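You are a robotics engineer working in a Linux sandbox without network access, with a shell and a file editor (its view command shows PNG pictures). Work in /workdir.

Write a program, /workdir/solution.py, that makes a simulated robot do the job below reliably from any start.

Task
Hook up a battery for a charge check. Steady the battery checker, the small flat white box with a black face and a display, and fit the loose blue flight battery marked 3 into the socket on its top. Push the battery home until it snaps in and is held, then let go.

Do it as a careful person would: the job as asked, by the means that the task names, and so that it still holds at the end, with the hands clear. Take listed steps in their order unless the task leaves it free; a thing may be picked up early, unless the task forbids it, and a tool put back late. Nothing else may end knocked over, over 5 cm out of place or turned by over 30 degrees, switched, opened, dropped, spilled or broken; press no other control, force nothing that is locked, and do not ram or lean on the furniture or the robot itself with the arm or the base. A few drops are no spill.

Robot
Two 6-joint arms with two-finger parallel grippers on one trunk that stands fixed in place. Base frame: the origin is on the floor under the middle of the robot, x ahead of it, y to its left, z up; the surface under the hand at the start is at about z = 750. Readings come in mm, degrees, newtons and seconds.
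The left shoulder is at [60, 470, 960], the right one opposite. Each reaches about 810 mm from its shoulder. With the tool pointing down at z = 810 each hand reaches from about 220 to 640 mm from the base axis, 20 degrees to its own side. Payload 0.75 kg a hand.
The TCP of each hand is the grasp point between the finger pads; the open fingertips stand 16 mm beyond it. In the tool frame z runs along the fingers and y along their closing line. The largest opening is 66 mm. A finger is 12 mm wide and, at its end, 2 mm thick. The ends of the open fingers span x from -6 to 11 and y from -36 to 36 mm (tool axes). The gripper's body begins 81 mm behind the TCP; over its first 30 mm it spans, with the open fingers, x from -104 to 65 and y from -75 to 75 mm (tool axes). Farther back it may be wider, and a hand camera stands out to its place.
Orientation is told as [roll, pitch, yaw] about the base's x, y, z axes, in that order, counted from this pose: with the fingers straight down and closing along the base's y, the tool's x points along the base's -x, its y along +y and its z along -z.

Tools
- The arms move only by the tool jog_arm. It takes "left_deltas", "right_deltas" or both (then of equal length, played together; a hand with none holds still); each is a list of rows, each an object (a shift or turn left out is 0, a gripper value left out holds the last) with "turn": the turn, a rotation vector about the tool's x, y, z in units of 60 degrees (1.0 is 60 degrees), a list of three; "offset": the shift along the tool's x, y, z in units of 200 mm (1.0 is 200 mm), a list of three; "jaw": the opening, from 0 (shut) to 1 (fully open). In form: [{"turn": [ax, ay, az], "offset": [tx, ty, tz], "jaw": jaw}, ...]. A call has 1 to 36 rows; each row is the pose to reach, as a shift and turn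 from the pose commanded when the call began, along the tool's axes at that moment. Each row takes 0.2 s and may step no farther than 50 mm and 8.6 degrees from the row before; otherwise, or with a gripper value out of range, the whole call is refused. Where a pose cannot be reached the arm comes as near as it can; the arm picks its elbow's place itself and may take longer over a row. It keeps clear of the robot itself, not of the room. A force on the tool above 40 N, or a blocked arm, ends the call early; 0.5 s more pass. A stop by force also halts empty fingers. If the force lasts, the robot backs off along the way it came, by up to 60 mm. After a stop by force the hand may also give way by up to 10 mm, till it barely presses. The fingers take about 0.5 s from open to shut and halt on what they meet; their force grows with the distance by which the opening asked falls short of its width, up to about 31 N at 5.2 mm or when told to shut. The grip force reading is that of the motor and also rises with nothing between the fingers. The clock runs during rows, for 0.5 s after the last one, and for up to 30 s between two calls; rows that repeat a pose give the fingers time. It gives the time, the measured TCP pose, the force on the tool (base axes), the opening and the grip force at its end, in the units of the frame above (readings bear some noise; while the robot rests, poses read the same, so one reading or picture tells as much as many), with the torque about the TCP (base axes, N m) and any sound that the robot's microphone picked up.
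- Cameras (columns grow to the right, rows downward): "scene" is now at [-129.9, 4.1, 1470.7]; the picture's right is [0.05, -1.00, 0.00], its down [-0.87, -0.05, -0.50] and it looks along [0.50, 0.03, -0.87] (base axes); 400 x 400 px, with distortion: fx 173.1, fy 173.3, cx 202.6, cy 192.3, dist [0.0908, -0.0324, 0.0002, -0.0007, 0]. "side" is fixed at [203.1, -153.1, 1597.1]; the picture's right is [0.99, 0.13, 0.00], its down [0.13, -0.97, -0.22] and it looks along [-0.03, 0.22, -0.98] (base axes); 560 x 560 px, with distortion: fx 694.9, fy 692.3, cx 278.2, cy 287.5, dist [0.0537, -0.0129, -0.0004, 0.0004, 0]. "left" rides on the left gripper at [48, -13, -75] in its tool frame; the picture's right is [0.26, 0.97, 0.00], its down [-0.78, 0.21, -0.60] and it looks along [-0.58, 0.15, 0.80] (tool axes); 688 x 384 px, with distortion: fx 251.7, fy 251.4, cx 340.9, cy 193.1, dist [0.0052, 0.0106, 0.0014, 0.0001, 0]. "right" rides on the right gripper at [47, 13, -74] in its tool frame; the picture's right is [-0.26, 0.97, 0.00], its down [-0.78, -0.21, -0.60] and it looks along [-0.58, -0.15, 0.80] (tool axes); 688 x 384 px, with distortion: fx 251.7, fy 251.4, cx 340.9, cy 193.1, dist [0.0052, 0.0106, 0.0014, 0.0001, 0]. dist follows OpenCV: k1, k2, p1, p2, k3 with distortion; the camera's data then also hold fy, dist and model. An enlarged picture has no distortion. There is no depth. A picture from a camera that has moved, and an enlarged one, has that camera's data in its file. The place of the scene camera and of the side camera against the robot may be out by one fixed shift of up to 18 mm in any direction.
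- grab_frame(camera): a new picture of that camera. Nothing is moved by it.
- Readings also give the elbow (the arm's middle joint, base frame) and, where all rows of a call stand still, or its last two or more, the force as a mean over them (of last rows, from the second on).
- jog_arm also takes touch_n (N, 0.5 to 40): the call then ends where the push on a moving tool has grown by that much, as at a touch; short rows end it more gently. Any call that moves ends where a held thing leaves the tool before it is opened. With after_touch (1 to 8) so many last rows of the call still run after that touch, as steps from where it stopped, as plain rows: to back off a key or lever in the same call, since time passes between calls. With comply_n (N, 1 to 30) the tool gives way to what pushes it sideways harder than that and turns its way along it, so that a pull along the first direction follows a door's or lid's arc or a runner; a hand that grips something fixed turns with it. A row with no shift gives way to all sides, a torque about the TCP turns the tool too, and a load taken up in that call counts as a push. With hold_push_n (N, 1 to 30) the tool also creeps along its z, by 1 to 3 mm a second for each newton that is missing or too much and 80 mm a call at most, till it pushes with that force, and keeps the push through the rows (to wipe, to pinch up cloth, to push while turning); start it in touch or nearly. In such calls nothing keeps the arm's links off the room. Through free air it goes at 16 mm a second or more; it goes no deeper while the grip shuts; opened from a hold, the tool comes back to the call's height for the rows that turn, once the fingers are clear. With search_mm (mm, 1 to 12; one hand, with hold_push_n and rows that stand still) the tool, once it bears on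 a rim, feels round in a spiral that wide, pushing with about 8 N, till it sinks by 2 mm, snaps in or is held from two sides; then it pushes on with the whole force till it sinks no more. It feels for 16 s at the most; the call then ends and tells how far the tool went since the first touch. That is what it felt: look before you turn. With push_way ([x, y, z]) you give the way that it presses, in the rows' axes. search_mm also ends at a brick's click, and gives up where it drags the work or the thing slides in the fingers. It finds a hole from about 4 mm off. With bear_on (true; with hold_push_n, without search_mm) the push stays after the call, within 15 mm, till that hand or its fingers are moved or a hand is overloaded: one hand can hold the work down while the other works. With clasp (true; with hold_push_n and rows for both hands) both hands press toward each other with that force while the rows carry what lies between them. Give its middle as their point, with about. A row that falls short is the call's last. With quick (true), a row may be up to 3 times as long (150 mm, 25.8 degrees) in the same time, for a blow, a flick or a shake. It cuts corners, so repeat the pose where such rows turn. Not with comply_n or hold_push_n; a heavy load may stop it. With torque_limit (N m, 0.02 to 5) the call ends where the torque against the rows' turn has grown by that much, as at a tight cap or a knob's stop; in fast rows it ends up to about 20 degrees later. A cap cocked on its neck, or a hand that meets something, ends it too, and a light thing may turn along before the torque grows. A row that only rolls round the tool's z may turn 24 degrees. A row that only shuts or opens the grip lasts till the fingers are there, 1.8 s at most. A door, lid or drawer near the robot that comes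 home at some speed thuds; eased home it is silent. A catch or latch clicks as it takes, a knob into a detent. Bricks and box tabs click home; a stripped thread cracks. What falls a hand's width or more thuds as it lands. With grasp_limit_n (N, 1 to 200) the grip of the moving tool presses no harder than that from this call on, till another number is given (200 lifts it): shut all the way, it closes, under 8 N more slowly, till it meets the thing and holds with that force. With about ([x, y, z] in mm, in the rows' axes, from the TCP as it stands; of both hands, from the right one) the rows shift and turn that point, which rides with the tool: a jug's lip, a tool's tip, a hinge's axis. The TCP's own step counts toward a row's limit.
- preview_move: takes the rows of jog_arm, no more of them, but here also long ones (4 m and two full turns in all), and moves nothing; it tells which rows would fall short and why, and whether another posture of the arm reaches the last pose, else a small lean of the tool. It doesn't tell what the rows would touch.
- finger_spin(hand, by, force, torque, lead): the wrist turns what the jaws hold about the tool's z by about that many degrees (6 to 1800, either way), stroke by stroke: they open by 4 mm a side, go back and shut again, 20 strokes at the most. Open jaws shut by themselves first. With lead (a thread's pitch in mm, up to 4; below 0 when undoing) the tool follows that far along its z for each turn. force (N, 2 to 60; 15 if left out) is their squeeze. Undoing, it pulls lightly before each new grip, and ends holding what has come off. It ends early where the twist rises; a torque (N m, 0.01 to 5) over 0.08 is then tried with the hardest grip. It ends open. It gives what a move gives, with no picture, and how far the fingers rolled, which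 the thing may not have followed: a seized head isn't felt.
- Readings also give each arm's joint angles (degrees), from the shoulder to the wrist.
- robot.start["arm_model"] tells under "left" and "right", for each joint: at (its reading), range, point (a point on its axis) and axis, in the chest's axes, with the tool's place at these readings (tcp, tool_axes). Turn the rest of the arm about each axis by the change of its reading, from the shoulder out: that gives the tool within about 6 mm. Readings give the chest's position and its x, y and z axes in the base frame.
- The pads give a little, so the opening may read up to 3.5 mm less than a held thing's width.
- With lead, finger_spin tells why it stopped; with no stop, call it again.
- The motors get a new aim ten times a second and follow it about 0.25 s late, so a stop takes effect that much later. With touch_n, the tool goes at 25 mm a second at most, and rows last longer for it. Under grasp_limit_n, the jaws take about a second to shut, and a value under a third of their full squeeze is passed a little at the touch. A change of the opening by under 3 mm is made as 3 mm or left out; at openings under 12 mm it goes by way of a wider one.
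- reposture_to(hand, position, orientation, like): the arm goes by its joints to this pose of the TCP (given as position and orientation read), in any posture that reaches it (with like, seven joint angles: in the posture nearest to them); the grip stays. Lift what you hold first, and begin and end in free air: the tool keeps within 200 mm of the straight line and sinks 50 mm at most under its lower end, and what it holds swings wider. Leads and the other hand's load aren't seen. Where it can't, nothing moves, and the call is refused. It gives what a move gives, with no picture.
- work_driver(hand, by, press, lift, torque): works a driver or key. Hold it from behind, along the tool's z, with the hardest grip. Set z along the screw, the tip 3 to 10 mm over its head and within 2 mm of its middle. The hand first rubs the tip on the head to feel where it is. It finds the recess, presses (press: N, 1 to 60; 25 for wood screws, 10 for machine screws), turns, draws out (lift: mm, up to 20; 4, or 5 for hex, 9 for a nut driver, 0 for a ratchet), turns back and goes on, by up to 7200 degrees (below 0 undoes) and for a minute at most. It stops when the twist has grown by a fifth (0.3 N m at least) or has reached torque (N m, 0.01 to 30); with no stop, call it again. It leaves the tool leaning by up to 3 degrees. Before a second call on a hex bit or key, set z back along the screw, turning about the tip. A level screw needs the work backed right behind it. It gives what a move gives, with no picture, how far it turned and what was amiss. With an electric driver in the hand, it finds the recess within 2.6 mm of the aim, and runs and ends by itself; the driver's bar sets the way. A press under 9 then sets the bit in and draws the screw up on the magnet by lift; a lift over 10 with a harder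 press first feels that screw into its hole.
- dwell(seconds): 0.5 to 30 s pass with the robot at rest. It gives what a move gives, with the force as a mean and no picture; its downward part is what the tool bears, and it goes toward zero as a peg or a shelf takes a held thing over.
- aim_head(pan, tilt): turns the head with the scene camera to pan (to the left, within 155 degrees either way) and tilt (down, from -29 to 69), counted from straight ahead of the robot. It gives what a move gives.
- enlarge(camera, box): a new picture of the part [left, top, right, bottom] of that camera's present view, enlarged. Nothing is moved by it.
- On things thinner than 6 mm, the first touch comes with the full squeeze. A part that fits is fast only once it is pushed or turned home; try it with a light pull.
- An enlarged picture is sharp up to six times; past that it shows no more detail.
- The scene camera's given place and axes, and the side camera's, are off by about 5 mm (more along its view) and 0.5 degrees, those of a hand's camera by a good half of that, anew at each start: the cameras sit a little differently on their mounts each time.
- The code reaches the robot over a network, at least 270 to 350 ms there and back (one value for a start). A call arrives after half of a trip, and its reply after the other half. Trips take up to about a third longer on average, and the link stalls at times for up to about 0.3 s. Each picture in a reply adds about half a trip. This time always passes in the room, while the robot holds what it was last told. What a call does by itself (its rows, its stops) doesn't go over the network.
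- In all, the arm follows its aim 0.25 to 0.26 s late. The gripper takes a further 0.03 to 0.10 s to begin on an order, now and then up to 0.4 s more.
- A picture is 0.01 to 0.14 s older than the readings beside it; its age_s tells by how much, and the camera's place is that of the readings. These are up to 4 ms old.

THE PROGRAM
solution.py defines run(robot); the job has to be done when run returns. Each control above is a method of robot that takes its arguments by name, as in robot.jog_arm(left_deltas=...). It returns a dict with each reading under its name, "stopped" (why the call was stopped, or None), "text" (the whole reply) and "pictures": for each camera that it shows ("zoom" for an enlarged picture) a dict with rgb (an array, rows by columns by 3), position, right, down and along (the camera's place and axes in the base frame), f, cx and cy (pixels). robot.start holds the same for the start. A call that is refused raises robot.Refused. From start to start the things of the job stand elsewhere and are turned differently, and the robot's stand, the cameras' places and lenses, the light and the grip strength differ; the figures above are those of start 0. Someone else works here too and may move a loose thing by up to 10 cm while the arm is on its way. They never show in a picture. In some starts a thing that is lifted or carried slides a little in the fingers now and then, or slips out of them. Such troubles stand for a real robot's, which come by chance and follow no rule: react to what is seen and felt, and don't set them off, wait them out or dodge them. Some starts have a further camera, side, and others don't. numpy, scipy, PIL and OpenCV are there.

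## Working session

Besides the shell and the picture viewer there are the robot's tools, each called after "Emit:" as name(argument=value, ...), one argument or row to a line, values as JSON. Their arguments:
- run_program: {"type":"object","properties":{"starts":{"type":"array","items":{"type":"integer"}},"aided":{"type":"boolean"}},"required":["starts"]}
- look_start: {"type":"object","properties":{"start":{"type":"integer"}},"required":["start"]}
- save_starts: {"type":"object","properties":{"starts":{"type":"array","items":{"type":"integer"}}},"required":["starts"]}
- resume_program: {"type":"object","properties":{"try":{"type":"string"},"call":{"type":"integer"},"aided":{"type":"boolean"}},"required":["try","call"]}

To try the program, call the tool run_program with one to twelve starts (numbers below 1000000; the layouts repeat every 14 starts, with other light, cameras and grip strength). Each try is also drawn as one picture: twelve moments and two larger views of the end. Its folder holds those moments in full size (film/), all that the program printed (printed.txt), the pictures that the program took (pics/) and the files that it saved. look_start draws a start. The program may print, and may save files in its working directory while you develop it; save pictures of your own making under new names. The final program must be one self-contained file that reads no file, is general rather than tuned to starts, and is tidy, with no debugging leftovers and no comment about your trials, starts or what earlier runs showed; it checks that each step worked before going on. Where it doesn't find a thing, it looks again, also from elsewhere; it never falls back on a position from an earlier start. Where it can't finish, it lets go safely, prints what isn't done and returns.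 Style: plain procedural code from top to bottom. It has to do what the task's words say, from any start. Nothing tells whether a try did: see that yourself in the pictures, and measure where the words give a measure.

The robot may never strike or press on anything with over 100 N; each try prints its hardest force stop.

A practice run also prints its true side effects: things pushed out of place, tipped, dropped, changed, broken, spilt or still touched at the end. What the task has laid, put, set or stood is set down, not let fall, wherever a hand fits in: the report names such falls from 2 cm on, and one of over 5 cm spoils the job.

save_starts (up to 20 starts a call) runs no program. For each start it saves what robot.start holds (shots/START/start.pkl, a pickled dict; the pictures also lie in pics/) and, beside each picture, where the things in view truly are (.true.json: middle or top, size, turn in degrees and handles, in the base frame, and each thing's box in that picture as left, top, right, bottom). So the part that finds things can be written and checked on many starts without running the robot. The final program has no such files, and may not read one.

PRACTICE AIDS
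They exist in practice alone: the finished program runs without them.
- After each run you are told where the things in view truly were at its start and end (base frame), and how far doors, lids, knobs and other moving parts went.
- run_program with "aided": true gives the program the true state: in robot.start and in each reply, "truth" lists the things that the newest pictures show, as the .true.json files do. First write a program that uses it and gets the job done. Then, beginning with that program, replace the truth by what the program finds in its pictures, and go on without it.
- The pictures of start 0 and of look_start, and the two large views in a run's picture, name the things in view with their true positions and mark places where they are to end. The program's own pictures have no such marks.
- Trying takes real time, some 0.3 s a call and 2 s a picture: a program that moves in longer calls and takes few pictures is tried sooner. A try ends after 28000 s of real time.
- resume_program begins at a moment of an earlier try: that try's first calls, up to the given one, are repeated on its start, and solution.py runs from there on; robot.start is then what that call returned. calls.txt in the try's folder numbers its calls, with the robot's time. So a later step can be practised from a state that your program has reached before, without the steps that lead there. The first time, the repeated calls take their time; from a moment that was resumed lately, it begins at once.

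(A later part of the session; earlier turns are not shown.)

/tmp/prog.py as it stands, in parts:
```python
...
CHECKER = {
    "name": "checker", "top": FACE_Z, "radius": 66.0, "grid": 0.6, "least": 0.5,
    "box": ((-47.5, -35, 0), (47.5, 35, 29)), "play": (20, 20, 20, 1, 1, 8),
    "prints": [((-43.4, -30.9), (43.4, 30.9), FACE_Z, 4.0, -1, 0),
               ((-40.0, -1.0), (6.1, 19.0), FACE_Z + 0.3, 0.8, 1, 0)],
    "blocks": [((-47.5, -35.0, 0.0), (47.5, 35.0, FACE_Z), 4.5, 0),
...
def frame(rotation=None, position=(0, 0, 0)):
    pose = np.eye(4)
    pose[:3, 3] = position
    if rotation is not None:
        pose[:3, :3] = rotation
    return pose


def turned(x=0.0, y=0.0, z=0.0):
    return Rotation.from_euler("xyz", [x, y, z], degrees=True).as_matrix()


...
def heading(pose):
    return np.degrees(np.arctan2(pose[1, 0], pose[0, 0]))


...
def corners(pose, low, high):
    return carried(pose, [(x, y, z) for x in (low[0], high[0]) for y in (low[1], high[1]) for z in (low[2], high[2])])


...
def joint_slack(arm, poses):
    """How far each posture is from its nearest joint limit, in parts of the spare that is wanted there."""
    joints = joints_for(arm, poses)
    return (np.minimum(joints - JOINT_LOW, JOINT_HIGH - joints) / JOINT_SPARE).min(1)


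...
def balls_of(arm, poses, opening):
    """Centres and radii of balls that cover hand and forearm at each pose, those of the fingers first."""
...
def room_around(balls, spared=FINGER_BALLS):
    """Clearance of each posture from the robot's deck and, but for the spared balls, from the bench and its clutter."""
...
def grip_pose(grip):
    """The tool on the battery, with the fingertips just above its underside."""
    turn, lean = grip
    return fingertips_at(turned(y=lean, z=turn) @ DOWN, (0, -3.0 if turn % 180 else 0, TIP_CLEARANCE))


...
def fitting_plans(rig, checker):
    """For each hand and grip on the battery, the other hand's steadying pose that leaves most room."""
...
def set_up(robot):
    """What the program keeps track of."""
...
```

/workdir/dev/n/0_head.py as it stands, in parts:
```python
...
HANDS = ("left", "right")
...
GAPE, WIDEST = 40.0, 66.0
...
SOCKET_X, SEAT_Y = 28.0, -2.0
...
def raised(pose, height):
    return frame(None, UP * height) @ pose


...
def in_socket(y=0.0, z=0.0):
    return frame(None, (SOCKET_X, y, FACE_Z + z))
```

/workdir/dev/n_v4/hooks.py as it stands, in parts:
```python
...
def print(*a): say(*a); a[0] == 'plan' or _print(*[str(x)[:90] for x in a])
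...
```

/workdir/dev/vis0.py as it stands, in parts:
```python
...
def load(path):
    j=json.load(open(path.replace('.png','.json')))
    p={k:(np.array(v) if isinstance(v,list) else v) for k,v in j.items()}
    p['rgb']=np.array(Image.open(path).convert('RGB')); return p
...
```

```bash
cd /workdir; cat dev/n/[0-4]*.py > /tmp/prog.py; cat > dev/p5.py <<'E'
import pickle,sys,glob,json,numpy as np
sys.path.insert(0,'/tmp'); from prog import *
from multiprocessing import Pool
def job(s):
    st=pickle.load(open(f'/workdir/shots/{s}/start.pkl','rb'))
    class R: start=st
    rig=set_up(R); T=json.load(open(sorted(glob.glob(f'/workdir/shots/{s}/pics/*scene*.true.json'))[0]))['things']
    c=[t for t in T if t['name']=='battery checker'][0]; rng=np.random.default_rng(s); bad=[]; n=0
    while n<24:
        a,r=rng.uniform(0,6.28),rng.uniform(30,100); p=np.array(c['centre'][:2])+r*np.array([np.cos(a),np.sin(a)])
        C=frame(turned(z=c['yaw']+rng.uniform(-8,8)),(*p,750)); k=corners(C,*CHECKER['box'])
        if k[:,0].min()<185 or k[:,0].max()>470: continue
        n+=1
        if not fitting_plans(rig,C): bad.append((int(p[0]),int(p[1]),int(heading(C))))
    return s,bad
with Pool(4) as P:
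    for s,bad in P.map(job,range(14)): print(s,len(bad),bad)
E
OMP_NUM_THREADS=1 timeout 560 python3 dev/p5.py
```

```text
0 0 []
1 1 [(248, 20, -178)]
2 0 []
3 0 []
4 0 []
5 0 []
6 0 []
7 0 []
8 0 []
9 0 []
10 0 []
11 0 []
12 1 [(238, -50, 167)]
13 0 []
```

```bash
cd /workdir; cat > dev/p6.py <<'E'
import pickle,sys,numpy as np
sys.path.insert(0,'/tmp'); import prog; from prog import *
st=pickle.load(open('/workdir/shots/12/start.pkl','rb'))
class R: start=st
rig=set_up(R)
for x,y,yaw in ((248,20,-178),(238,-50,167),(235,0,180),(240,-100,150)):
    C=frame(turned(z=yaw),(x,y,750)); B=C@in_socket(SEAT_Y)
    print((x,y,yaw),B[:2,3].round(),len(fitting_plans(rig,C)))
    for h in HANDS:
        for turn in (-90,90):
            row=[]
            for lean in (-44,-34,-24,-12,0,12,24,34,44):
                P=np.array([raised(B,r)@grip_pose((turn,lean)) for r in (-8,30)])
                row.append(f"{room_around(balls_of(rig[h],P,GAPE)).min():.0f}/{joint_slack(rig[h],P).min():.1f}")
            print('  ',h,turn,*row)
E
python3 dev/p6.py
```

```text
(248, 20, -178) [220.  21.] 0
   left -90 -12/-4.7 -7/1.0 -7/1.0 -7/1.1 -8/1.4 -8/2.1 -9/1.0 -9/0.3 -19/1.1
   left 90 -12/1.0 -9/0.3 -8/1.1 -8/3.0 -7/4.5 -7/3.4 -7/2.1 -6/0.2 -19/-5.0
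   right -90 -12/1.0 -7/0.7 -7/1.8 -7/3.7 -8/3.3 -8/1.9 -9/-3.4 -9/-4.1 -19/-4.9
   right 90 -12/-4.6 -9/-3.9 -8/0.0 -8/1.4 -7/1.7 -7/2.3 -7/1.7 -6/0.7 -19/1.0
(238, -50, 167) [211. -42.] 0
   left -90 -16/-4.6 -16/-3.9 -15/-2.0 -15/1.9 -15/2.8 -13/3.6 -11/2.3 -9/1.6 -19/1.9
   left 90 -12/1.8 -11/1.7 -13/2.5 -15/4.1 -15/3.0 -15/1.5 -16/-3.4 -31/-4.1 -31/-4.9
   right -90 -16/0.5 -16/-0.5 -15/0.5 -15/2.6 -15/4.6 -13/3.8 -11/2.6 -9/1.3 -19/-5.0
   right 90 -12/-3.0 -11/-0.0 -13/-0.0 -15/0.0 -15/0.2 -15/0.4 -16/0.4 -31/-0.5 -31/0.7
(235, 0, 180) [207.   2.] 0
   left -90 -16/-4.7 -16/-0.8 -15/1.0 -15/1.1 -15/1.4 -15/2.1 -16/1.1 -16/0.3 -19/1.0
   left 90 -16/0.9 -16/0.4 -15/1.3 -15/3.2 -15/4.2 -15/3.0 -16/1.5 -16/-4.1 -19/-4.9
   right -90 -16/0.8 -16/0.4 -15/1.4 -15/3.3 -15/3.9 -15/2.7 -16/1.0 -16/-4.1 -19/-4.9
   right 90 -16/-4.7 -16/-3.9 -15/1.0 -15/1.1 -15/1.4 -15/2.0 -16/1.2 -16/0.3 -19/0.9
(240, -100, 150) [217. -84.] 3
   left -90 -16/-4.6 -16/-3.9 -15/-3.3 -13/-0.7 -7/1.7 -2/2.8 3/3.6 8/3.5 8/3.5
   left 90 8/3.5 3/3.6 -1/3.5 -7/2.6 -12/1.3 -15/-2.9 -16/-3.4 -31/-4.1 -31/-4.8
   right -90 -16/0.5 -16/-0.4 -15/0.1 -13/2.1 -7/4.1 -2/4.7 3/3.7 8/2.8 8/1.3
   right 90 8/0.1 3/0.0 -1/0.1 -7/0.1 -12/0.3 -15/0.7 -16/-0.1 -31/-0.4 -31/1.2
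```

```bash
cd /workdir; cat dev/n/[0-4]*.py > solution.py; rm -rf dev/n_v5; cp -r dev/n dev/n_v5; cp solution.py dev/final_v5.py; python3 -c "import solution; print(solution.run)"; grep -nE "open\(|pickle|trace|DROP|test|trial|start [0-9]" solution.py; awk 'length>120' solution.py | wc -l; wc -l solution.py; md5sum solution.py
```

```text
<function run at 0x7fc20164ea20>
0
1228 solution.py
7b71ef242258ff72655e319f0ec13e67  solution.py
```

Emit:
run_program(
  starts=[200,201,202,203,204,205,206,207,208,209,210,211],
)

```text
start 200: the program ran to its end; ended at 144 s after 77 calls; force stops 0; side effects: none; picture: runs/042_start200/film.png
truly, at the start (base frame, mm): battery checker middle [276.0, -23.0, 764.0], turned 129.0 degrees; white remote elevator stick middle [515.0, 280.0, 803.0], turned to 0.0 degrees (shut 0.0, open 22.0); white remote left steering trim button middle [495.0, 293.0, 786.0], slid to -0.0 (shut 0.0, open 1.0); white remote flight mode switch middle [490.0, 325.0, 787.0], slid to 4.0 (shut 0.0, open 8.0); white remote right steering trim button middle [496.0, 279.0, 786.0], slid to -0.0 (shut 0.0, open 1.0); white remote throttle stick middle [502.0, 369.0, 802.0], turned to -0.0 degrees (shut 0.0, open 32.0); white remote nose-up trim button middle [503.0, 303.0, 786.0], slid to -0.0 (shut 0.0, open 1.0); white remote power button middle [508.0, 326.0, 786.0], slid to -0.0 (shut 0.0, open 1.0); white remote aileron gimbal middle [515.0, 280.0, 786.0], turned to 0.0 degrees (shut -22.0, open 22.0); white remote light button middle [499.0, 349.0, 786.0], slid to -0.0 (shut 0.0, open 1.0); white remote nose-down trim button middle [516.0, 306.0, 786.0], slid to -0.0 (shut 0.0, open 1.0); white remote rate button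 middle [512.0, 348.0, 786.0], slid to -0.0 (shut 0.0, open 1.0); remote control middle [488.0, 324.0, 768.0], turned -85.0 degrees; white remote rudder gimbal middle [508.0, 369.0, 786.0], turned to 0.0 degrees (shut -22.0, open 22.0); bench scale tare button middle [474.0, -105.0, 769.0], slid to -0.0 (shut 0.0, open 2.0); number 3 flight battery middle [300.0, 150.0, 754.0], turned -90.0 degrees
truly, at the end (base frame, mm): battery checker middle [277.0, -22.0, 764.0], turned 128.0 degrees; white remote left steering trim button middle [495.0, 293.0, 786.0], slid to -0.0 (shut 0.0, open 1.0); white remote flight mode switch middle [490.0, 325.0, 787.0], slid to 4.0 (shut 0.0, open 8.0); white remote right steering trim button middle [496.0, 279.0, 786.0], slid to -0.0 (shut 0.0, open 1.0); white remote elevator stick middle [515.0, 280.0, 803.0], turned to 0.0 degrees (shut 0.0, open 22.0); white remote nose-up trim button middle [503.0, 303.0, 786.0], slid to -0.0 (shut 0.0, open 1.0); white remote throttle stick middle [502.0, 369.0, 802.0], turned to -0.0 degrees (shut 0.0, open 32.0); white remote light button middle [499.0, 349.0, 786.0], slid to -0.0 (shut 0.0, open 1.0); remote control middle [488.0, 324.0, 768.0], turned -85.0 degrees; white remote power button middle [508.0, 326.0, 786.0], slid to -0.0 (shut 0.0, open 1.0); white remote aileron gimbal middle [515.0, 280.0, 786.0], turned to 0.0 degrees (shut -22.0, open 22.0); white remote nose-down trim button middle [516.0, 306.0, 786.0], slid to -0.0 (shut 0.0, open 1.0); white remote rate button middle [512.0, 348.0, 786.0], slid to -0.0 (shut 0.0, open 1.0); white remote rudder gimbal middle [508.0, 369.0, 786.0], turned to 0.0 degrees (shut -22.0, open 22.0); balsa sheet middle [540.0, -280.0, 753.0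], turned -96.0 degrees; bench scale tare button middle [474.0, -105.0, 769.0], slid to -0.0 (shut 0.0, open 2.0)
truly, parts that move: white remote elevator stick turns from 0 (shut) to 22 (open) degrees: 0 at the start, 0 to 0 on the way, 0 at the end; white remote left steering trim button slides from 0 (shut) to 1 (open) mm: -0 at the start, -0 to -0 on the way, -0 at the end; white remote flight mode switch slides from 0 (shut) to 8 (open) mm: 4 at the start, 4 to 4 on the way, 4 at the end; white remote right steering trim button slides from 0 (shut) to 1 (open) mm: -0 at the start, -0 to -0 on the way, -0 at the end; white remote throttle stick turns from 0 (shut) to 32 (open) degrees: -0 at the start, -0 to -0 on the way, -0 at the end; white remote nose-up trim button slides from 0 (shut) to 1 (open) mm: -0 at the start, -0 to -0 on the way, -0 at the end; white remote power button slides from 0 (shut) to 1 (open) mm: -0 at the start, -0 to -0 on the way, -0 at the end; white remote aileron gimbal turns from -22 (shut) to 22 (open) degrees: 0 at the start, 0 to 0 on the way, 0 at the end
The battery is home and held, and the display shows its charge.

start 201: the program ran to its end; ended at 251 s after 135 calls; force stops 0; side effects: none; picture: runs/042_start201/film.png
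truly, at the start (base frame, mm): battery checker middle [277.0, -29.0, 764.0], turned -74.0 degrees; white remote elevator stick middle [515.0, 180.0, 803.0], turned to 0.0 degrees (shut 0.0, open 22.0); white remote flight mode switch middle [490.0, 225.0, 787.0], slid to 4.0 (shut 0.0, open 8.0); bench scale tare button middle [474.0, -205.0, 769.0], slid to -0.0 (shut 0.0, open 2.0); white remote aileron gimbal middle [515.0, 180.0, 786.0], turned to 0.0 degrees (shut -22.0, open 22.0); white remote throttle stick middle [502.0, 269.0, 802.0], turned to -0.0 degrees (shut 0.0, open 32.0); white remote power button middle [508.0, 226.0, 786.0], slid to -0.0 (shut 0.0, open 1.0); remote control middle [488.0, 224.0, 768.0], turned -85.0 degrees; white remote rudder gimbal middle [508.0, 269.0, 786.0], turned to 0.0 degrees (shut -22.0, open 22.0); number 3 flight battery middle [300.0, 50.0, 754.0], turned -90.0 degrees; bench scale middle [560.0, -150.0, 759.0], turned -90.0 degrees; balsa sheet middle [540.0, -380.0, 753.0], turned -96.0 degrees; starboard sport plane propeller middle [717.0, 128.0, 796.0], turned to -0.0 degrees (shut 0.0, open 360.0); balsa offcut middle [689.0, -94.0, 753.0], turned -98.0 degrees; port sport plane propeller middle [711.0, 0.0, 796.0], turned to -0.0 degrees (shut 0.0, open 360.0); spare wing panel middle [695.0, -380.0, 754.0], turned -90.0 degrees
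truly, at the end (base frame, mm): battery checker middle [268.0, -82.0, 764.0], turned -74.0 degrees; white remote throttle stick middle [502.0, 269.0, 802.0], turned to -0.0 degrees (shut 0.0, open 32.0); white remote flight mode switch middle [490.0, 225.0, 787.0], slid to 4.0 (shut 0.0, open 8.0); white remote rudder gimbal middle [508.0, 269.0, 786.0], turned to 0.0 degrees (shut -22.0, open 22.0); bench scale tare button middle [474.0, -205.0, 769.0], slid to -0.0 (shut 0.0, open 2.0); remote control middle [488.0, 224.0, 768.0], turned -85.0 degrees; white remote power button middle [508.0, 226.0, 786.0], slid to -0.0 (shut 0.0, open 1.0); number 3 flight battery middle [274.0, -109.0, 775.0], turned -75.0 degrees; white remote elevator stick middle [515.0, 180.0, 803.0], turned to 0.0 degrees (shut 0.0, open 22.0); white remote aileron gimbal middle [515.0, 180.0, 786.0], turned to 0.0 degrees (shut -22.0, open 22.0); balsa sheet middle [540.0, -380.0, 753.0], turned -96.0 degrees; bench scale middle [560.0, -150.0, 759.0], turned -90.0 degrees; plywood doubler middle [475.0, -580.0, 751.0], turned -79.0 degrees; instruction leaflet middle [558.0, 544.0, 750.0], its own corners [[458.0, 614.0, 750.0], [458.0, 474.0, 750.0], [658.0, 474.0, 750.0], [658.0, 614.0, 750.0]], 100% lying open; spare wing panel middle [695.0, -380.0, 754.0], turned -90.0 degrees; sanding block middle [620.0, -550.0, 765.0], turned -10.0 degrees
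truly, parts that move: white remote elevator stick turns from 0 (shut) to 22 (open) degrees: 0 at the start, 0 to 0 on the way, 0 at the end; white remote flight mode switch slides from 0 (shut) to 8 (open) mm: 4 at the start, 4 to 4 on the way, 4 at the end; bench scale tare button slides from 0 (shut) to 2 (open) mm: -0 at the start, -0 to -0 on the way, -0 at the end; white remote aileron gimbal turns from -22 (shut) to 22 (open) degrees: 0 at the start, 0 to 0 on the way, 0 at the end; white remote throttle stick turns from 0 (shut) to 32 (open) degrees: -0 at the start, -0 to -0 on the way, -0 at the end; white remote power button slides from 0 (shut) to 1 (open) mm: -0 at the start, -0 to -0 on the way, -0 at the end; white remote rudder gimbal turns from -22 (shut) to 22 (open) degrees: 0 at the start, 0 to 0 on the way, 0 at the end; starboard sport plane propeller turns from 0 (shut) to 360 (open) degrees: -0 at the start, -0 to -0 on the way, -0 at the end
The battery is home and held, and the display shows its charge.

start 202: the program ran to its end; ended at 166 s after 95 calls; force stops 0; side effects: none; picture: runs/042_start202/film.png
truly, at the start (base frame, mm): battery checker middle [285.0, -45.0, 764.0], turned -21.0 degrees; bench scale tare button middle [474.0, -155.0, 769.0], slid to -0.0 (shut 0.0, open 2.0); white remote elevator stick middle [515.0, 230.0, 803.0], turned to 0.0 degrees (shut 0.0, open 22.0); white remote flight mode switch middle [490.0, 275.0, 787.0], slid to 4.0 (shut 0.0, open 8.0); white remote throttle stick middle [502.0, 319.0, 802.0], turned to -0.0 degrees (shut 0.0, open 32.0); white remote aileron gimbal middle [515.0, 230.0, 786.0], turned to 0.0 degrees (shut -22.0, open 22.0); white remote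 power button middle [508.0, 276.0, 786.0], slid to -0.0 (shut 0.0, open 1.0); remote control middle [488.0, 274.0, 768.0], turned -85.0 degrees; number 3 flight battery middle [300.0, 100.0, 754.0], turned -90.0 degrees; white remote rudder gimbal middle [508.0, 319.0, 786.0], turned to 0.0 degrees (shut -22.0, open 22.0); bench scale middle [560.0, -100.0, 759.0], turned -90.0 degrees; balsa sheet middle [540.0, -330.0, 753.0], turned -96.0 degrees; balsa offcut middle [689.0, -44.0, 753.0], turned -98.0 degrees; starboard sport plane propeller middle [717.0, 178.0, 796.0], turned to -0.0 degrees (shut 0.0, open 360.0); port sport plane propeller middle [711.0, 50.0, 796.0], turned to -0.0 degrees (shut 0.0, open 360.0)
truly, at the end (base frame, mm): battery checker middle [285.0, -38.0, 764.0], turned -15.0 degrees; white remote flight mode switch middle [490.0, 275.0, 787.0], slid to 4.0 (shut 0.0, open 8.0); white remote throttle stick middle [502.0, 319.0, 802.0], turned to -0.0 degrees (shut 0.0, open 32.0); remote control middle [488.0, 274.0, 768.0], turned -85.0 degrees; white remote power button middle [508.0, 276.0, 786.0], slid to -0.0 (shut 0.0, open 1.0); white remote elevator stick middle [515.0, 230.0, 803.0], turned to 0.0 degrees (shut 0.0, open 22.0); white remote rudder gimbal middle [508.0, 319.0, 786.0], turned to 0.0 degrees (shut -22.0, open 22.0); white remote aileron gimbal middle [515.0, 230.0, 786.0], turned to 0.0 degrees (shut -22.0, open 22.0); bench scale tare button middle [474.0, -155.0, 769.0], slid to -0.0 (shut 0.0, open 2.0); balsa sheet middle [540.0, -330.0, 753.0], turned -96.0 degrees; number 3 flight battery middle [312.0, -47.0, 775.0], turned -17.0 degrees; plywood doubler middle [475.0, -530.0, 751.0], turned -79.0 degrees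; bench scale middle [560.0, -100.0, 759.0], turned -90.0 degrees; spare wing panel middle [695.0, -330.0, 754.0], turned -90.0 degrees; sanding block middle [620.0, -500.0, 765.0], turned -10.0 degrees; foam offcut middle [474.0, -634.0, 753.0], turned -70.0 degrees
truly, parts that move: bench scale tare button slides from 0 (shut) to 2 (open) mm: -0 at the start, -0 to -0 on the way, -0 at the end; white remote elevator stick turns from 0 (shut) to 22 (open) degrees: 0 at the start, 0 to 0 on the way, 0 at the end; white remote flight mode switch slides from 0 (shut) to 8 (open) mm: 4 at the start, 4 to 4 on the way, 4 at the end; white remote throttle stick turns from 0 (shut) to 32 (open) degrees: -0 at the start, -0 to -0 on the way, -0 at the end; white remote aileron gimbal turns from -22 (shut) to 22 (open) degrees: 0 at the start, 0 to 0 on the way, 0 at the end; white remote power button slides from 0 (shut) to 1 (open) mm: -0 at the start, -0 to -0 on the way, -0 at the end; white remote rudder gimbal turns from -22 (shut) to 22 (open) degrees: 0 at the start, 0 to 0 on the way, 0 at the end; starboard sport plane propeller turns from 0 (shut) to 360 (open) degrees: -0 at the start, -0 to -0 on the way, -0 at the end
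The battery is home and held, and the display shows its charge.

start 203: the program ran to its end; ended at 164 s after 85 calls; force stops 0; side effects: none; picture: runs/042_start203/film.png
truly, at the start (base frame, mm): battery checker middle [380.0, -37.0, 764.0], turned 178.0 degrees; bench scale tare button middle [474.0, -155.0, 769.0], slid to -0.0 (shut 0.0, open 2.0); white remote elevator stick middle [515.0, 230.0, 803.0], turned to 0.0 degrees (shut 0.0, open 22.0); white remote aileron gimbal middle [515.0, 230.0, 786.0], turned to 0.0 degrees (shut -22.0, open 22.0); white remote flight mode switch middle [490.0, 276.0, 787.0], slid to 4.0 (shut 0.0, open 8.0); number 3 flight battery middle [300.0, 100.0, 754.0], turned -90.0 degrees; white remote power button middle [508.0, 276.0, 786.0], slid to -0.0 (shut 0.0, open 1.0); remote control middle [488.0, 274.0, 768.0], turned -85.0 degrees; bench scale middle [560.0, -100.0, 759.0], turned -90.0 degrees; balsa sheet middle [540.0, -330.0, 753.0], turned -96.0 degrees; balsa offcut middle [689.0, -44.0, 753.0], turned -98.0 degrees; starboard sport plane propeller middle [717.0, 178.0, 796.0], turned to -0.0 degrees (shut 0.0, open 360.0); port sport plane propeller middle [711.0, 50.0, 796.0], turned to -0.0 degrees (shut 0.0, open 360.0); thrust stand knob middle [759.0, -47.0, 784.0], turned to 0.0 degrees (shut 0.0, open 180.0); thrust stand switch middle [759.0, -155.0, 780.0], slid to 0.0 (shut 0.0, open 10.0); spare wing panel middle [695.0, -330.0, 754.0], turned -90.0 degrees
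truly, at the end (base frame, mm): battery checker middle [331.0, -22.0, 764.0], turned -179.0 degrees; white remote flight mode switch middle [490.0, 276.0, 787.0], slid to 4.0 (shut 0.0, open 8.0); remote control middle [488.0, 274.0, 768.0], turned -85.0 degrees; white remote power button middle [508.0, 276.0, 786.0], slid to -0.0 (shut 0.0, open 1.0); white remote elevator stick middle [515.0, 230.0, 803.0], turned to 0.0 degrees (shut 0.0, open 22.0); white remote aileron gimbal middle [515.0, 230.0, 786.0], turned to 0.0 degrees (shut -22.0, open 22.0); bench scale tare button middle [474.0, -155.0, 769.0], slid to -0.0 (shut 0.0, open 2.0); balsa sheet middle [540.0, -330.0, 753.0], turned -96.0 degrees; number 3 flight battery middle [303.0, -20.0, 775.0], turned 178.0 degrees; bench scale middle [560.0, -100.0, 759.0], turned -90.0 degrees; plywood doubler middle [475.0, -530.0, 751.0], turned -79.0 degrees; spare wing panel middle [695.0, -330.0, 754.0], turned -90.0 degrees; sanding block middle [620.0, -500.0, 765.0], turned -10.0 degrees; foam offcut middle [475.0, -634.0, 753.0], turned -70.0 degrees; starboard sport plane propeller middle [717.0, 178.0, 796.0], turned to -0.0 degrees (shut 0.0, open 360.0); instruction leaflet middle [558.0, 594.0, 750.0], its own corners [[458.0, 664.0, 750.0], [458.0, 524.0, 750.0], [658.0, 525.0, 750.0], [658.0, 665.0, 750.0]], 100% lying open
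truly, parts that move: bench scale tare button slides from 0 (shut) to 2 (open) mm: -0 at the start, -0 to -0 on the way, -0 at the end; white remote elevator stick turns from 0 (shut) to 22 (open) degrees: 0 at the start, 0 to 0 on the way, 0 at the end; white remote aileron gimbal turns from -22 (shut) to 22 (open) degrees: 0 at the start, 0 to 0 on the way, 0 at the end; white remote flight mode switch slides from 0 (shut) to 8 (open) mm: 4 at the start, 4 to 4 on the way, 4 at the end; white remote power button slides from 0 (shut) to 1 (open) mm: -0 at the start, -0 to -0 on the way, -0 at the end; starboard sport plane propeller turns from 0 (shut) to 360 (open) degrees: -0 at the start, -0 to -0 on the way, -0 at the end; port sport plane propeller turns from 0 (shut) to 360 (open) degrees: -0 at the start, -0 to -0 on the way, -0 at the end; thrust stand knob turns from 0 (shut) to 180 (open) degrees: 0 at the start, 0 to 0 on the way, 0 at the end
The battery is home and held, and the display shows its charge.

start 204: the program ran to its end; ended at 159 s after 88 calls; force stops 0; side effects: none; picture: runs/042_start204/film.png
truly, at the start (base frame, mm): battery checker middle [264.0, -70.0, 764.0], turned 50.0 degrees; number 3 flight battery middle [350.0, 50.0, 754.0], turned -90.0 degrees; white remote elevator stick middle [565.0, 180.0, 803.0], turned to 0.0 degrees (shut 0.0, open 22.0); white remote flight mode switch middle [540.0, 225.0, 787.0], slid to 4.0 (shut 0.0, open 8.0); white remote aileron gimbal middle [565.0, 180.0, 786.0], turned to 0.0 degrees (shut -22.0, open 22.0); white remote throttle stick middle [552.0, 269.0, 802.0], turned to -0.0 degrees (shut 0.0, open 32.0); white remote power button middle [558.0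, 226.0, 786.0], slid to -0.0 (shut 0.0, open 1.0); remote control middle [538.0, 224.0, 768.0], turned -85.0 degrees; bench scale tare button middle [524.0, -205.0, 769.0], slid to -0.0 (shut 0.0, open 2.0); white remote rudder gimbal middle [558.0, 269.0, 786.0], turned to 0.0 degrees (shut -22.0, open 22.0); bench scale middle [610.0, -150.0, 759.0], turned -90.0 degrees; balsa sheet middle [590.0, -380.0, 753.0], turned -96.0 degrees; starboard sport plane propeller middle [767.0, 128.0, 796.0], turned to -0.0 degrees (shut 0.0, open 360.0); balsa offcut middle [739.0, -94.0, 753.0], turned -98.0 degrees; port sport plane propeller middle [761.0, 0.0, 796.0], turned to -0.0 degrees (shut 0.0, open 360.0)
truly, at the end (base frame, mm): battery checker middle [267.0, -68.0, 764.0], turned 49.0 degrees; white remote throttle stick middle [552.0, 269.0, 802.0], turned to -0.0 degrees (shut 0.0, open 32.0); white remote flight mode switch middle [540.0, 225.0, 787.0], slid to 4.0 (shut 0.0, open 8.0); white remote rudder gimbal middle [558.0, 269.0, 786.0], turned to 0.0 degrees (shut -22.0, open 22.0); remote control middle [538.0, 224.0, 768.0], turned -85.0 degrees; white remote power button middle [558.0, 226.0, 786.0], slid to -0.0 (shut 0.0, open 1.0); number 3 flight battery middle [287.0, -48.0, 775.0], turned 50.0 degrees; white remote elevator stick middle [565.0, 180.0, 803.0], turned to 0.0 degrees (shut 0.0, open 22.0); white remote aileron gimbal middle [565.0, 180.0, 786.0], turned to 0.0 degrees (shut -22.0, open 22.0); balsa sheet middle [590.0, -380.0, 753.0], turned -96.0 degrees; bench scale middle [610.0, -150.0, 759.0], turned -90.0 degrees; plywood doubler middle [525.0, -580.0, 751.0], turned -79.0 degrees; instruction leaflet middle [608.0, 544.0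, 750.0], its own corners [[508.0, 614.0, 750.0], [508.0, 474.0, 750.0], [708.0, 474.0, 750.0], [708.0, 614.0, 750.0]], 100% lying open; spare wing panel middle [745.0, -380.0, 754.0], turned -90.0 degrees
truly, parts that move: white remote elevator stick turns from 0 (shut) to 22 (open) degrees: 0 at the start, 0 to 0 on the way, 0 at the end; white remote flight mode switch slides from 0 (shut) to 8 (open) mm: 4 at the start, 4 to 4 on the way, 4 at the end; white remote aileron gimbal turns from -22 (shut) to 22 (open) degrees: 0 at the start, 0 to 0 on the way, 0 at the end; white remote throttle stick turns from 0 (shut) to 32 (open) degrees: -0 at the start, -0 to -0 on the way, -0 at the end; white remote power button slides from 0 (shut) to 1 (open) mm: -0 at the start, -0 to -0 on the way, -0 at the end; bench scale tare button slides from 0 (shut) to 2 (open) mm: -0 at the start, -0 to -0 on the way, -0 at the end; white remote rudder gimbal turns from -22 (shut) to 22 (open) degrees: 0 at the start, 0 to 0 on the way, 0 at the end; starboard sport plane propeller turns from 0 (shut) to 360 (open) degrees: -0 at the start, -0 to -0 on the way, -0 at the end
The battery is home and held, and the display shows its charge.

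start 205: the program ran to its end; ended at 156 s after 83 calls; force stops 0; side effects: none; picture: runs/042_start205/film.png
truly, at the start (base frame, mm): battery checker middle [367.0, -2.0, 764.0], turned 56.0 degrees; number 3 flight battery middle [300.0, 100.0, 754.0], turned -90.0 degrees; white remote elevator stick middle [515.0, 230.0, 803.0], turned to 0.0 degrees (shut 0.0, open 22.0); white remote flight mode switch middle [490.0, 275.0, 787.0], slid to 4.0 (shut 0.0, open 8.0); white remote aileron gimbal middle [515.0, 230.0, 786.0], turned to 0.0 degrees (shut -22.0, open 22.0); white remote throttle stick middle [502.0, 319.0, 802.0], turned to -0.0 degrees (shut 0.0, open 32.0); white remote power button middle [508.0, 276.0, 786.0], slid to -0.0 (shut 0.0, open 1.0); bench scale tare button middle [474.0, -155.0, 769.0], slid to -0.0 (shut 0.0, open 2.0); remote control middle [488.0, 274.0, 768.0], turned -85.0 degrees; white remote rudder gimbal middle [508.0, 319.0, 786.0], turned to 0.0 degrees (shut -22.0, open 22.0); bench scale middle [560.0, -100.0, 759.0], turned -90.0 degrees; starboard sport plane propeller middle [717.0, 178.0, 796.0], turned to -0.0 degrees (shut 0.0, open 360.0); balsa sheet middle [540.0, -330.0, 753.0], turned -96.0 degrees; port sport plane propeller middle [711.0, 50.0, 796.0], turned to -0.0 degrees (shut 0.0, open 360.0)
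truly, at the end (base frame, mm): battery checker middle [368.0, -1.0, 764.0], turned 54.0 degrees; white remote flight mode switch middle [490.0, 275.0, 787.0], slid to 4.0 (shut 0.0, open 8.0); white remote throttle stick middle [502.0, 319.0, 802.0], turned to -0.0 degrees (shut 0.0, open 32.0); remote control middle [488.0, 274.0, 768.0], turned -85.0 degrees; white remote power button middle [508.0, 276.0, 786.0], slid to -0.0 (shut 0.0, open 1.0); white remote elevator stick middle [515.0, 230.0, 803.0], turned to 0.0 degrees (shut 0.0, open 22.0); white remote rudder gimbal middle [508.0, 319.0, 786.0], turned to 0.0 degrees (shut -22.0, open 22.0); white remote aileron gimbal middle [515.0, 230.0, 786.0], turned to 0.0 degrees (shut -22.0, open 22.0); bench scale tare button middle [474.0, -155.0, 769.0], slid to -0.0 (shut 0.0, open 2.0); balsa sheet middle [540.0, -330.0, 753.0], turned -96.0 degrees; number 3 flight battery middle [386.0, 20.0, 775.0], turned 55.0 degrees; bench scale middle [560.0, -100.0, 759.0], turned -90.0 degrees; plywood doubler middle [475.0, -530.0, 751.0], turned -79.0 degrees; spare wing panel middle [695.0, -330.0, 754.0], turned -90.0 degrees; sanding block middle [620.0, -500.0, 765.0], turned -10.0 degrees; foam offcut middle [474.0, -634.0, 753.0], turned -70.0 degrees
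truly, parts that move: white remote elevator stick turns from 0 (shut) to 22 (open) degrees: 0 at the start, 0 to 0 on the way, 0 at the end; white remote flight mode switch slides from 0 (shut) to 8 (open) mm: 4 at the start, 4 to 4 on the way, 4 at the end; white remote aileron gimbal turns from -22 (shut) to 22 (open) degrees: 0 at the start, 0 to 0 on the way, 0 at the end; white remote throttle stick turns from 0 (shut) to 32 (open) degrees: -0 at the start, -0 to -0 on the way, -0 at the end; white remote power button slides from 0 (shut) to 1 (open) mm: -0 at the start, -0 to -0 on the way, -0 at the end; bench scale tare button slides from 0 (shut) to 2 (open) mm: -0 at the start, -0 to -0 on the way, -0 at the end; white remote rudder gimbal turns from -22 (shut) to 22 (open) degrees: 0 at the start, 0 to 0 on the way, 0 at the end; starboard sport plane propeller turns from 0 (shut) to 360 (open) degrees: -0 at the start, -0 to -0 on the way, -0 at the end
The battery is home and held, and the display shows its charge.

start 206: the program ran to its end; ended at 162 s after 87 calls; force stops 0; side effects: none; picture: runs/042_start206/film.png
truly, at the start (base frame, mm): battery checker middle [349.0, 19.0, 764.0], turned -152.0 degrees; white remote elevator stick middle [515.0, 280.0, 803.0], turned to 0.0 degrees (shut 0.0, open 22.0); white remote throttle stick middle [502.0, 369.0, 802.0], turned to -0.0 degrees (shut 0.0, open 32.0); white remote left steering trim button middle [495.0, 293.0, 786.0], slid to -0.0 (shut 0.0, open 1.0); white remote right steering trim button middle [496.0, 280.0, 786.0], slid to -0.0 (shut 0.0, open 1.0); white remote flight mode switch middle [490.0, 326.0, 787.0], slid to 4.0 (shut 0.0, open 8.0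); white remote nose-up trim button middle [503.0, 304.0, 786.0], slid to -0.0 (shut 0.0, open 1.0); white remote aileron gimbal middle [515.0, 280.0, 786.0], turned to 0.0 degrees (shut -22.0, open 22.0); white remote nose-down trim button middle [516.0, 306.0, 786.0], slid to -0.0 (shut 0.0, open 1.0); white remote power button middle [508.0, 326.0, 786.0], slid to -0.0 (shut 0.0, open 1.0); white remote light button middle [499.0, 349.0, 786.0], slid to -0.0 (shut 0.0, open 1.0); white remote right turning trim button middle [489.0, 358.0, 786.0], slid to -0.0 (shut 0.0, open 1.0); white remote rate button middle [512.0, 348.0, 786.0], slid to -0.0 (shut 0.0, open 1.0); white remote left turning trim button middle [488.0, 371.0, 786.0], slid to -0.0 (shut 0.0, open 1.0); white remote rudder gimbal middle [508.0, 370.0, 786.0], turned to 0.0 degrees (shut -22.0, open 22.0); remote control middle [488.0, 324.0, 768.0], turned -85.0 degrees
truly, at the end (base frame, mm): battery checker middle [352.0, 21.0, 764.0], turned -151.0 degrees; white remote left steering trim button middle [495.0, 293.0, 786.0], slid to -0.0 (shut 0.0, open 1.0); white remote right steering trim button middle [496.0, 280.0, 786.0], slid to -0.0 (shut 0.0, open 1.0); white remote flight mode switch middle [490.0, 326.0, 787.0], slid to 4.0 (shut 0.0, open 8.0); white remote elevator stick middle [515.0, 280.0, 803.0], turned to 0.0 degrees (shut 0.0, open 22.0); white remote nose-up trim button middle [503.0, 304.0, 786.0], slid to -0.0 (shut 0.0, open 1.0); white remote right turning trim button middle [489.0, 358.0, 786.0], slid to -0.0 (shut 0.0, open 1.0); white remote throttle stick middle [502.0, 369.0, 802.0], turned to -0.0 degrees (shut 0.0, open 32.0); white remote aileron gimbal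 middle [515.0, 280.0, 786.0], turned to 0.0 degrees (shut -22.0, open 22.0); white remote light button middle [499.0, 349.0, 786.0], slid to -0.0 (shut 0.0, open 1.0); white remote left turning trim button middle [488.0, 371.0, 786.0], slid to -0.0 (shut 0.0, open 1.0); remote control middle [488.0, 324.0, 768.0], turned -85.0 degrees; white remote power button middle [508.0, 326.0, 786.0], slid to -0.0 (shut 0.0, open 1.0); white remote nose-down trim button middle [516.0, 306.0, 786.0], slid to -0.0 (shut 0.0, open 1.0); white remote rate button middle [512.0, 348.0, 786.0], slid to -0.0 (shut 0.0, open 1.0); white remote rudder gimbal middle [508.0, 370.0, 786.0], turned to 0.0 degrees (shut -22.0, open 22.0)
truly, parts that move: white remote elevator stick turns from 0 (shut) to 22 (open) degrees: 0 at the start, 0 to 0 on the way, 0 at the end; white remote throttle stick turns from 0 (shut) to 32 (open) degrees: -0 at the start, -0 to -0 on the way, -0 at the end; white remote left steering trim button slides from 0 (shut) to 1 (open) mm: -0 at the start, -0 to -0 on the way, -0 at the end; white remote right steering trim button slides from 0 (shut) to 1 (open) mm: -0 at the start, -0 to -0 on the way, -0 at the end; white remote flight mode switch slides from 0 (shut) to 8 (open) mm: 4 at the start, 4 to 4 on the way, 4 at the end; white remote nose-up trim button slides from 0 (shut) to 1 (open) mm: -0 at the start, -0 to -0 on the way, -0 at the end; white remote aileron gimbal turns from -22 (shut) to 22 (open) degrees: 0 at the start, 0 to 0 on the way, 0 at the end; white remote nose-down trim button slides from 0 (shut) to 1 (open) mm: -0 at the start, -0 to -0 on the way, -0 at the end
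The battery is home and held, and the display shows its charge.

start 207: the program ran to its end; ended at 170 s after 95 calls; force stops 0; side effects: none; picture: runs/042_start207/film.png
truly, at the start (base frame, mm): battery checker middle [370.0, -35.0, 764.0], turned 158.0 degrees; white remote elevator stick middle [515.0, 180.0, 803.0], turned to 0.0 degrees (shut 0.0, open 22.0); white remote flight mode switch middle [490.0, 226.0, 787.0], slid to 4.0 (shut 0.0, open 8.0); white remote left steering trim button middle [495.0, 193.0, 786.0], slid to -0.0 (shut 0.0, open 1.0); white remote right steering trim button middle [496.0, 180.0, 786.0], slid to -0.0 (shut 0.0, open 1.0); white remote throttle stick middle [502.0, 269.0, 802.0], turned to -0.0 degrees (shut 0.0, open 32.0); white remote power button middle [508.0, 226.0, 786.0], slid to -0.0 (shut 0.0, open 1.0); white remote aileron gimbal middle [515.0, 180.0, 786.0], turned to 0.0 degrees (shut -22.0, open 22.0); remote control middle [488.0, 224.0, 768.0], turned -85.0 degrees; white remote rudder gimbal middle [508.0, 270.0, 786.0], turned to 0.0 degrees (shut -22.0, open 22.0); bench scale tare button middle [474.0, -205.0, 769.0], slid to -0.0 (shut 0.0, open 2.0); number 3 flight battery middle [300.0, 50.0, 754.0], turned -90.0 degrees; bench scale middle [560.0, -150.0, 759.0], turned -90.0 degrees; starboard sport plane propeller middle [717.0, 128.0, 796.0], turned to -0.0 degrees (shut 0.0, open 360.0); balsa sheet middle [540.0, -380.0, 753.0], turned -96.0 degrees; balsa offcut middle [689.0, -94.0, 753.0], turned -98.0 degrees
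truly, at the end (base frame, mm): battery checker middle [371.0, -36.0, 764.0], turned 159.0 degrees; white remote throttle stick middle [502.0, 269.0, 802.0], turned to -0.0 degrees (shut 0.0, open 32.0); white remote flight mode switch middle [490.0, 226.0, 787.0], slid to 4.0 (shut 0.0, open 8.0); white remote rudder gimbal middle [508.0, 270.0, 786.0], turned to 0.0 degrees (shut -22.0, open 22.0); remote control middle [488.0, 224.0, 768.0], turned -85.0 degrees; white remote left steering trim button middle [495.0, 193.0, 786.0], slid to -0.0 (shut 0.0, open 1.0); white remote power button middle [508.0, 226.0, 786.0], slid to -0.0 (shut 0.0, open 1.0); white remote right steering trim button middle [496.0, 180.0, 786.0], slid to -0.0 (shut 0.0, open 1.0); white remote elevator stick middle [515.0, 180.0, 803.0], turned to 0.0 degrees (shut 0.0, open 22.0); white remote aileron gimbal middle [515.0, 180.0, 786.0], turned to 0.0 degrees (shut -22.0, open 22.0); balsa sheet middle [540.0, -380.0, 753.0], turned -96.0 degrees; number 3 flight battery middle [346.0, -24.0, 775.0], turned 158.0 degrees; bench scale middle [560.0, -150.0, 759.0], turned -90.0 degrees; plywood doubler middle [475.0, -580.0, 751.0], turned -79.0 degrees; port propeller middle [613.0, 516.0, 795.0], turned to 0.0 degrees (shut 0.0, open 360.0); instruction leaflet middle [558.0, 544.0, 750.0], its own corners [[458.0, 614.0, 750.0], [458.0, 474.0, 750.0], [658.0, 475.0, 750.0], [658.0, 615.0, 750.0]], 100% lying open
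truly, parts that move: white remote elevator stick turns from 0 (shut) to 22 (open) degrees: 0 at the start, 0 to 0 on the way, 0 at the end; white remote flight mode switch slides from 0 (shut) to 8 (open) mm: 4 at the start, 4 to 4 on the way, 4 at the end; white remote left steering trim button slides from 0 (shut) to 1 (open) mm: -0 at the start, -0 to -0 on the way, -0 at the end; white remote right steering trim button slides from 0 (shut) to 1 (open) mm: -0 at the start, -0 to -0 on the way, -0 at the end; white remote throttle stick turns from 0 (shut) to 32 (open) degrees: -0 at the start, -0 to -0 on the way, -0 at the end; white remote power button slides from 0 (shut) to 1 (open) mm: -0 at the start, -0 to -0 on the way, -0 at the end; white remote aileron gimbal turns from -22 (shut) to 22 (open) degrees: 0 at the start, 0 to 0 on the way, 0 at the end; white remote rudder gimbal turns from -22 (shut) to 22 (open) degrees: 0 at the start, 0 to 0 on the way, 0 at the end
The battery is home and held, and the display shows its charge.

start 208: the program ran to its end; ended at 152 s after 82 calls; force stops 0; side effects: none; picture: runs/042_start208/film.png
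truly, at the start (base frame, mm): battery checker middle [299.0, -69.0, 764.0], turned 161.0 degrees; white remote elevator stick middle [515.0, 280.0, 803.0], turned to 0.0 degrees (shut 0.0, open 22.0); bench scale tare button middle [474.0, -105.0, 769.0], slid to -0.0 (shut 0.0, open 2.0); number 3 flight battery middle [300.0, 150.0, 754.0], turned -90.0 degrees; white remote aileron gimbal middle [515.0, 280.0, 786.0], turned to 0.0 degrees (shut -22.0, open 22.0); white remote flight mode switch middle [490.0, 326.0, 787.0], slid to 4.0 (shut 0.0, open 8.0); white remote power button middle [508.0, 326.0, 786.0], slid to -0.0 (shut 0.0, open 1.0); remote control middle [488.0, 324.0, 768.0], turned -85.0 degrees; bench scale middle [560.0, -50.0, 759.0], turned -90.0 degrees; balsa sheet middle [540.0, -280.0, 753.0], turned -96.0 degrees; starboard sport plane propeller middle [717.0, 228.0, 796.0], turned to -0.0 degrees (shut 0.0, open 360.0); port sport plane propeller middle [711.0, 100.0, 796.0], turned to -0.0 degrees (shut 0.0, open 360.0); balsa offcut middle [689.0, 6.0, 753.0], turned -98.0 degrees
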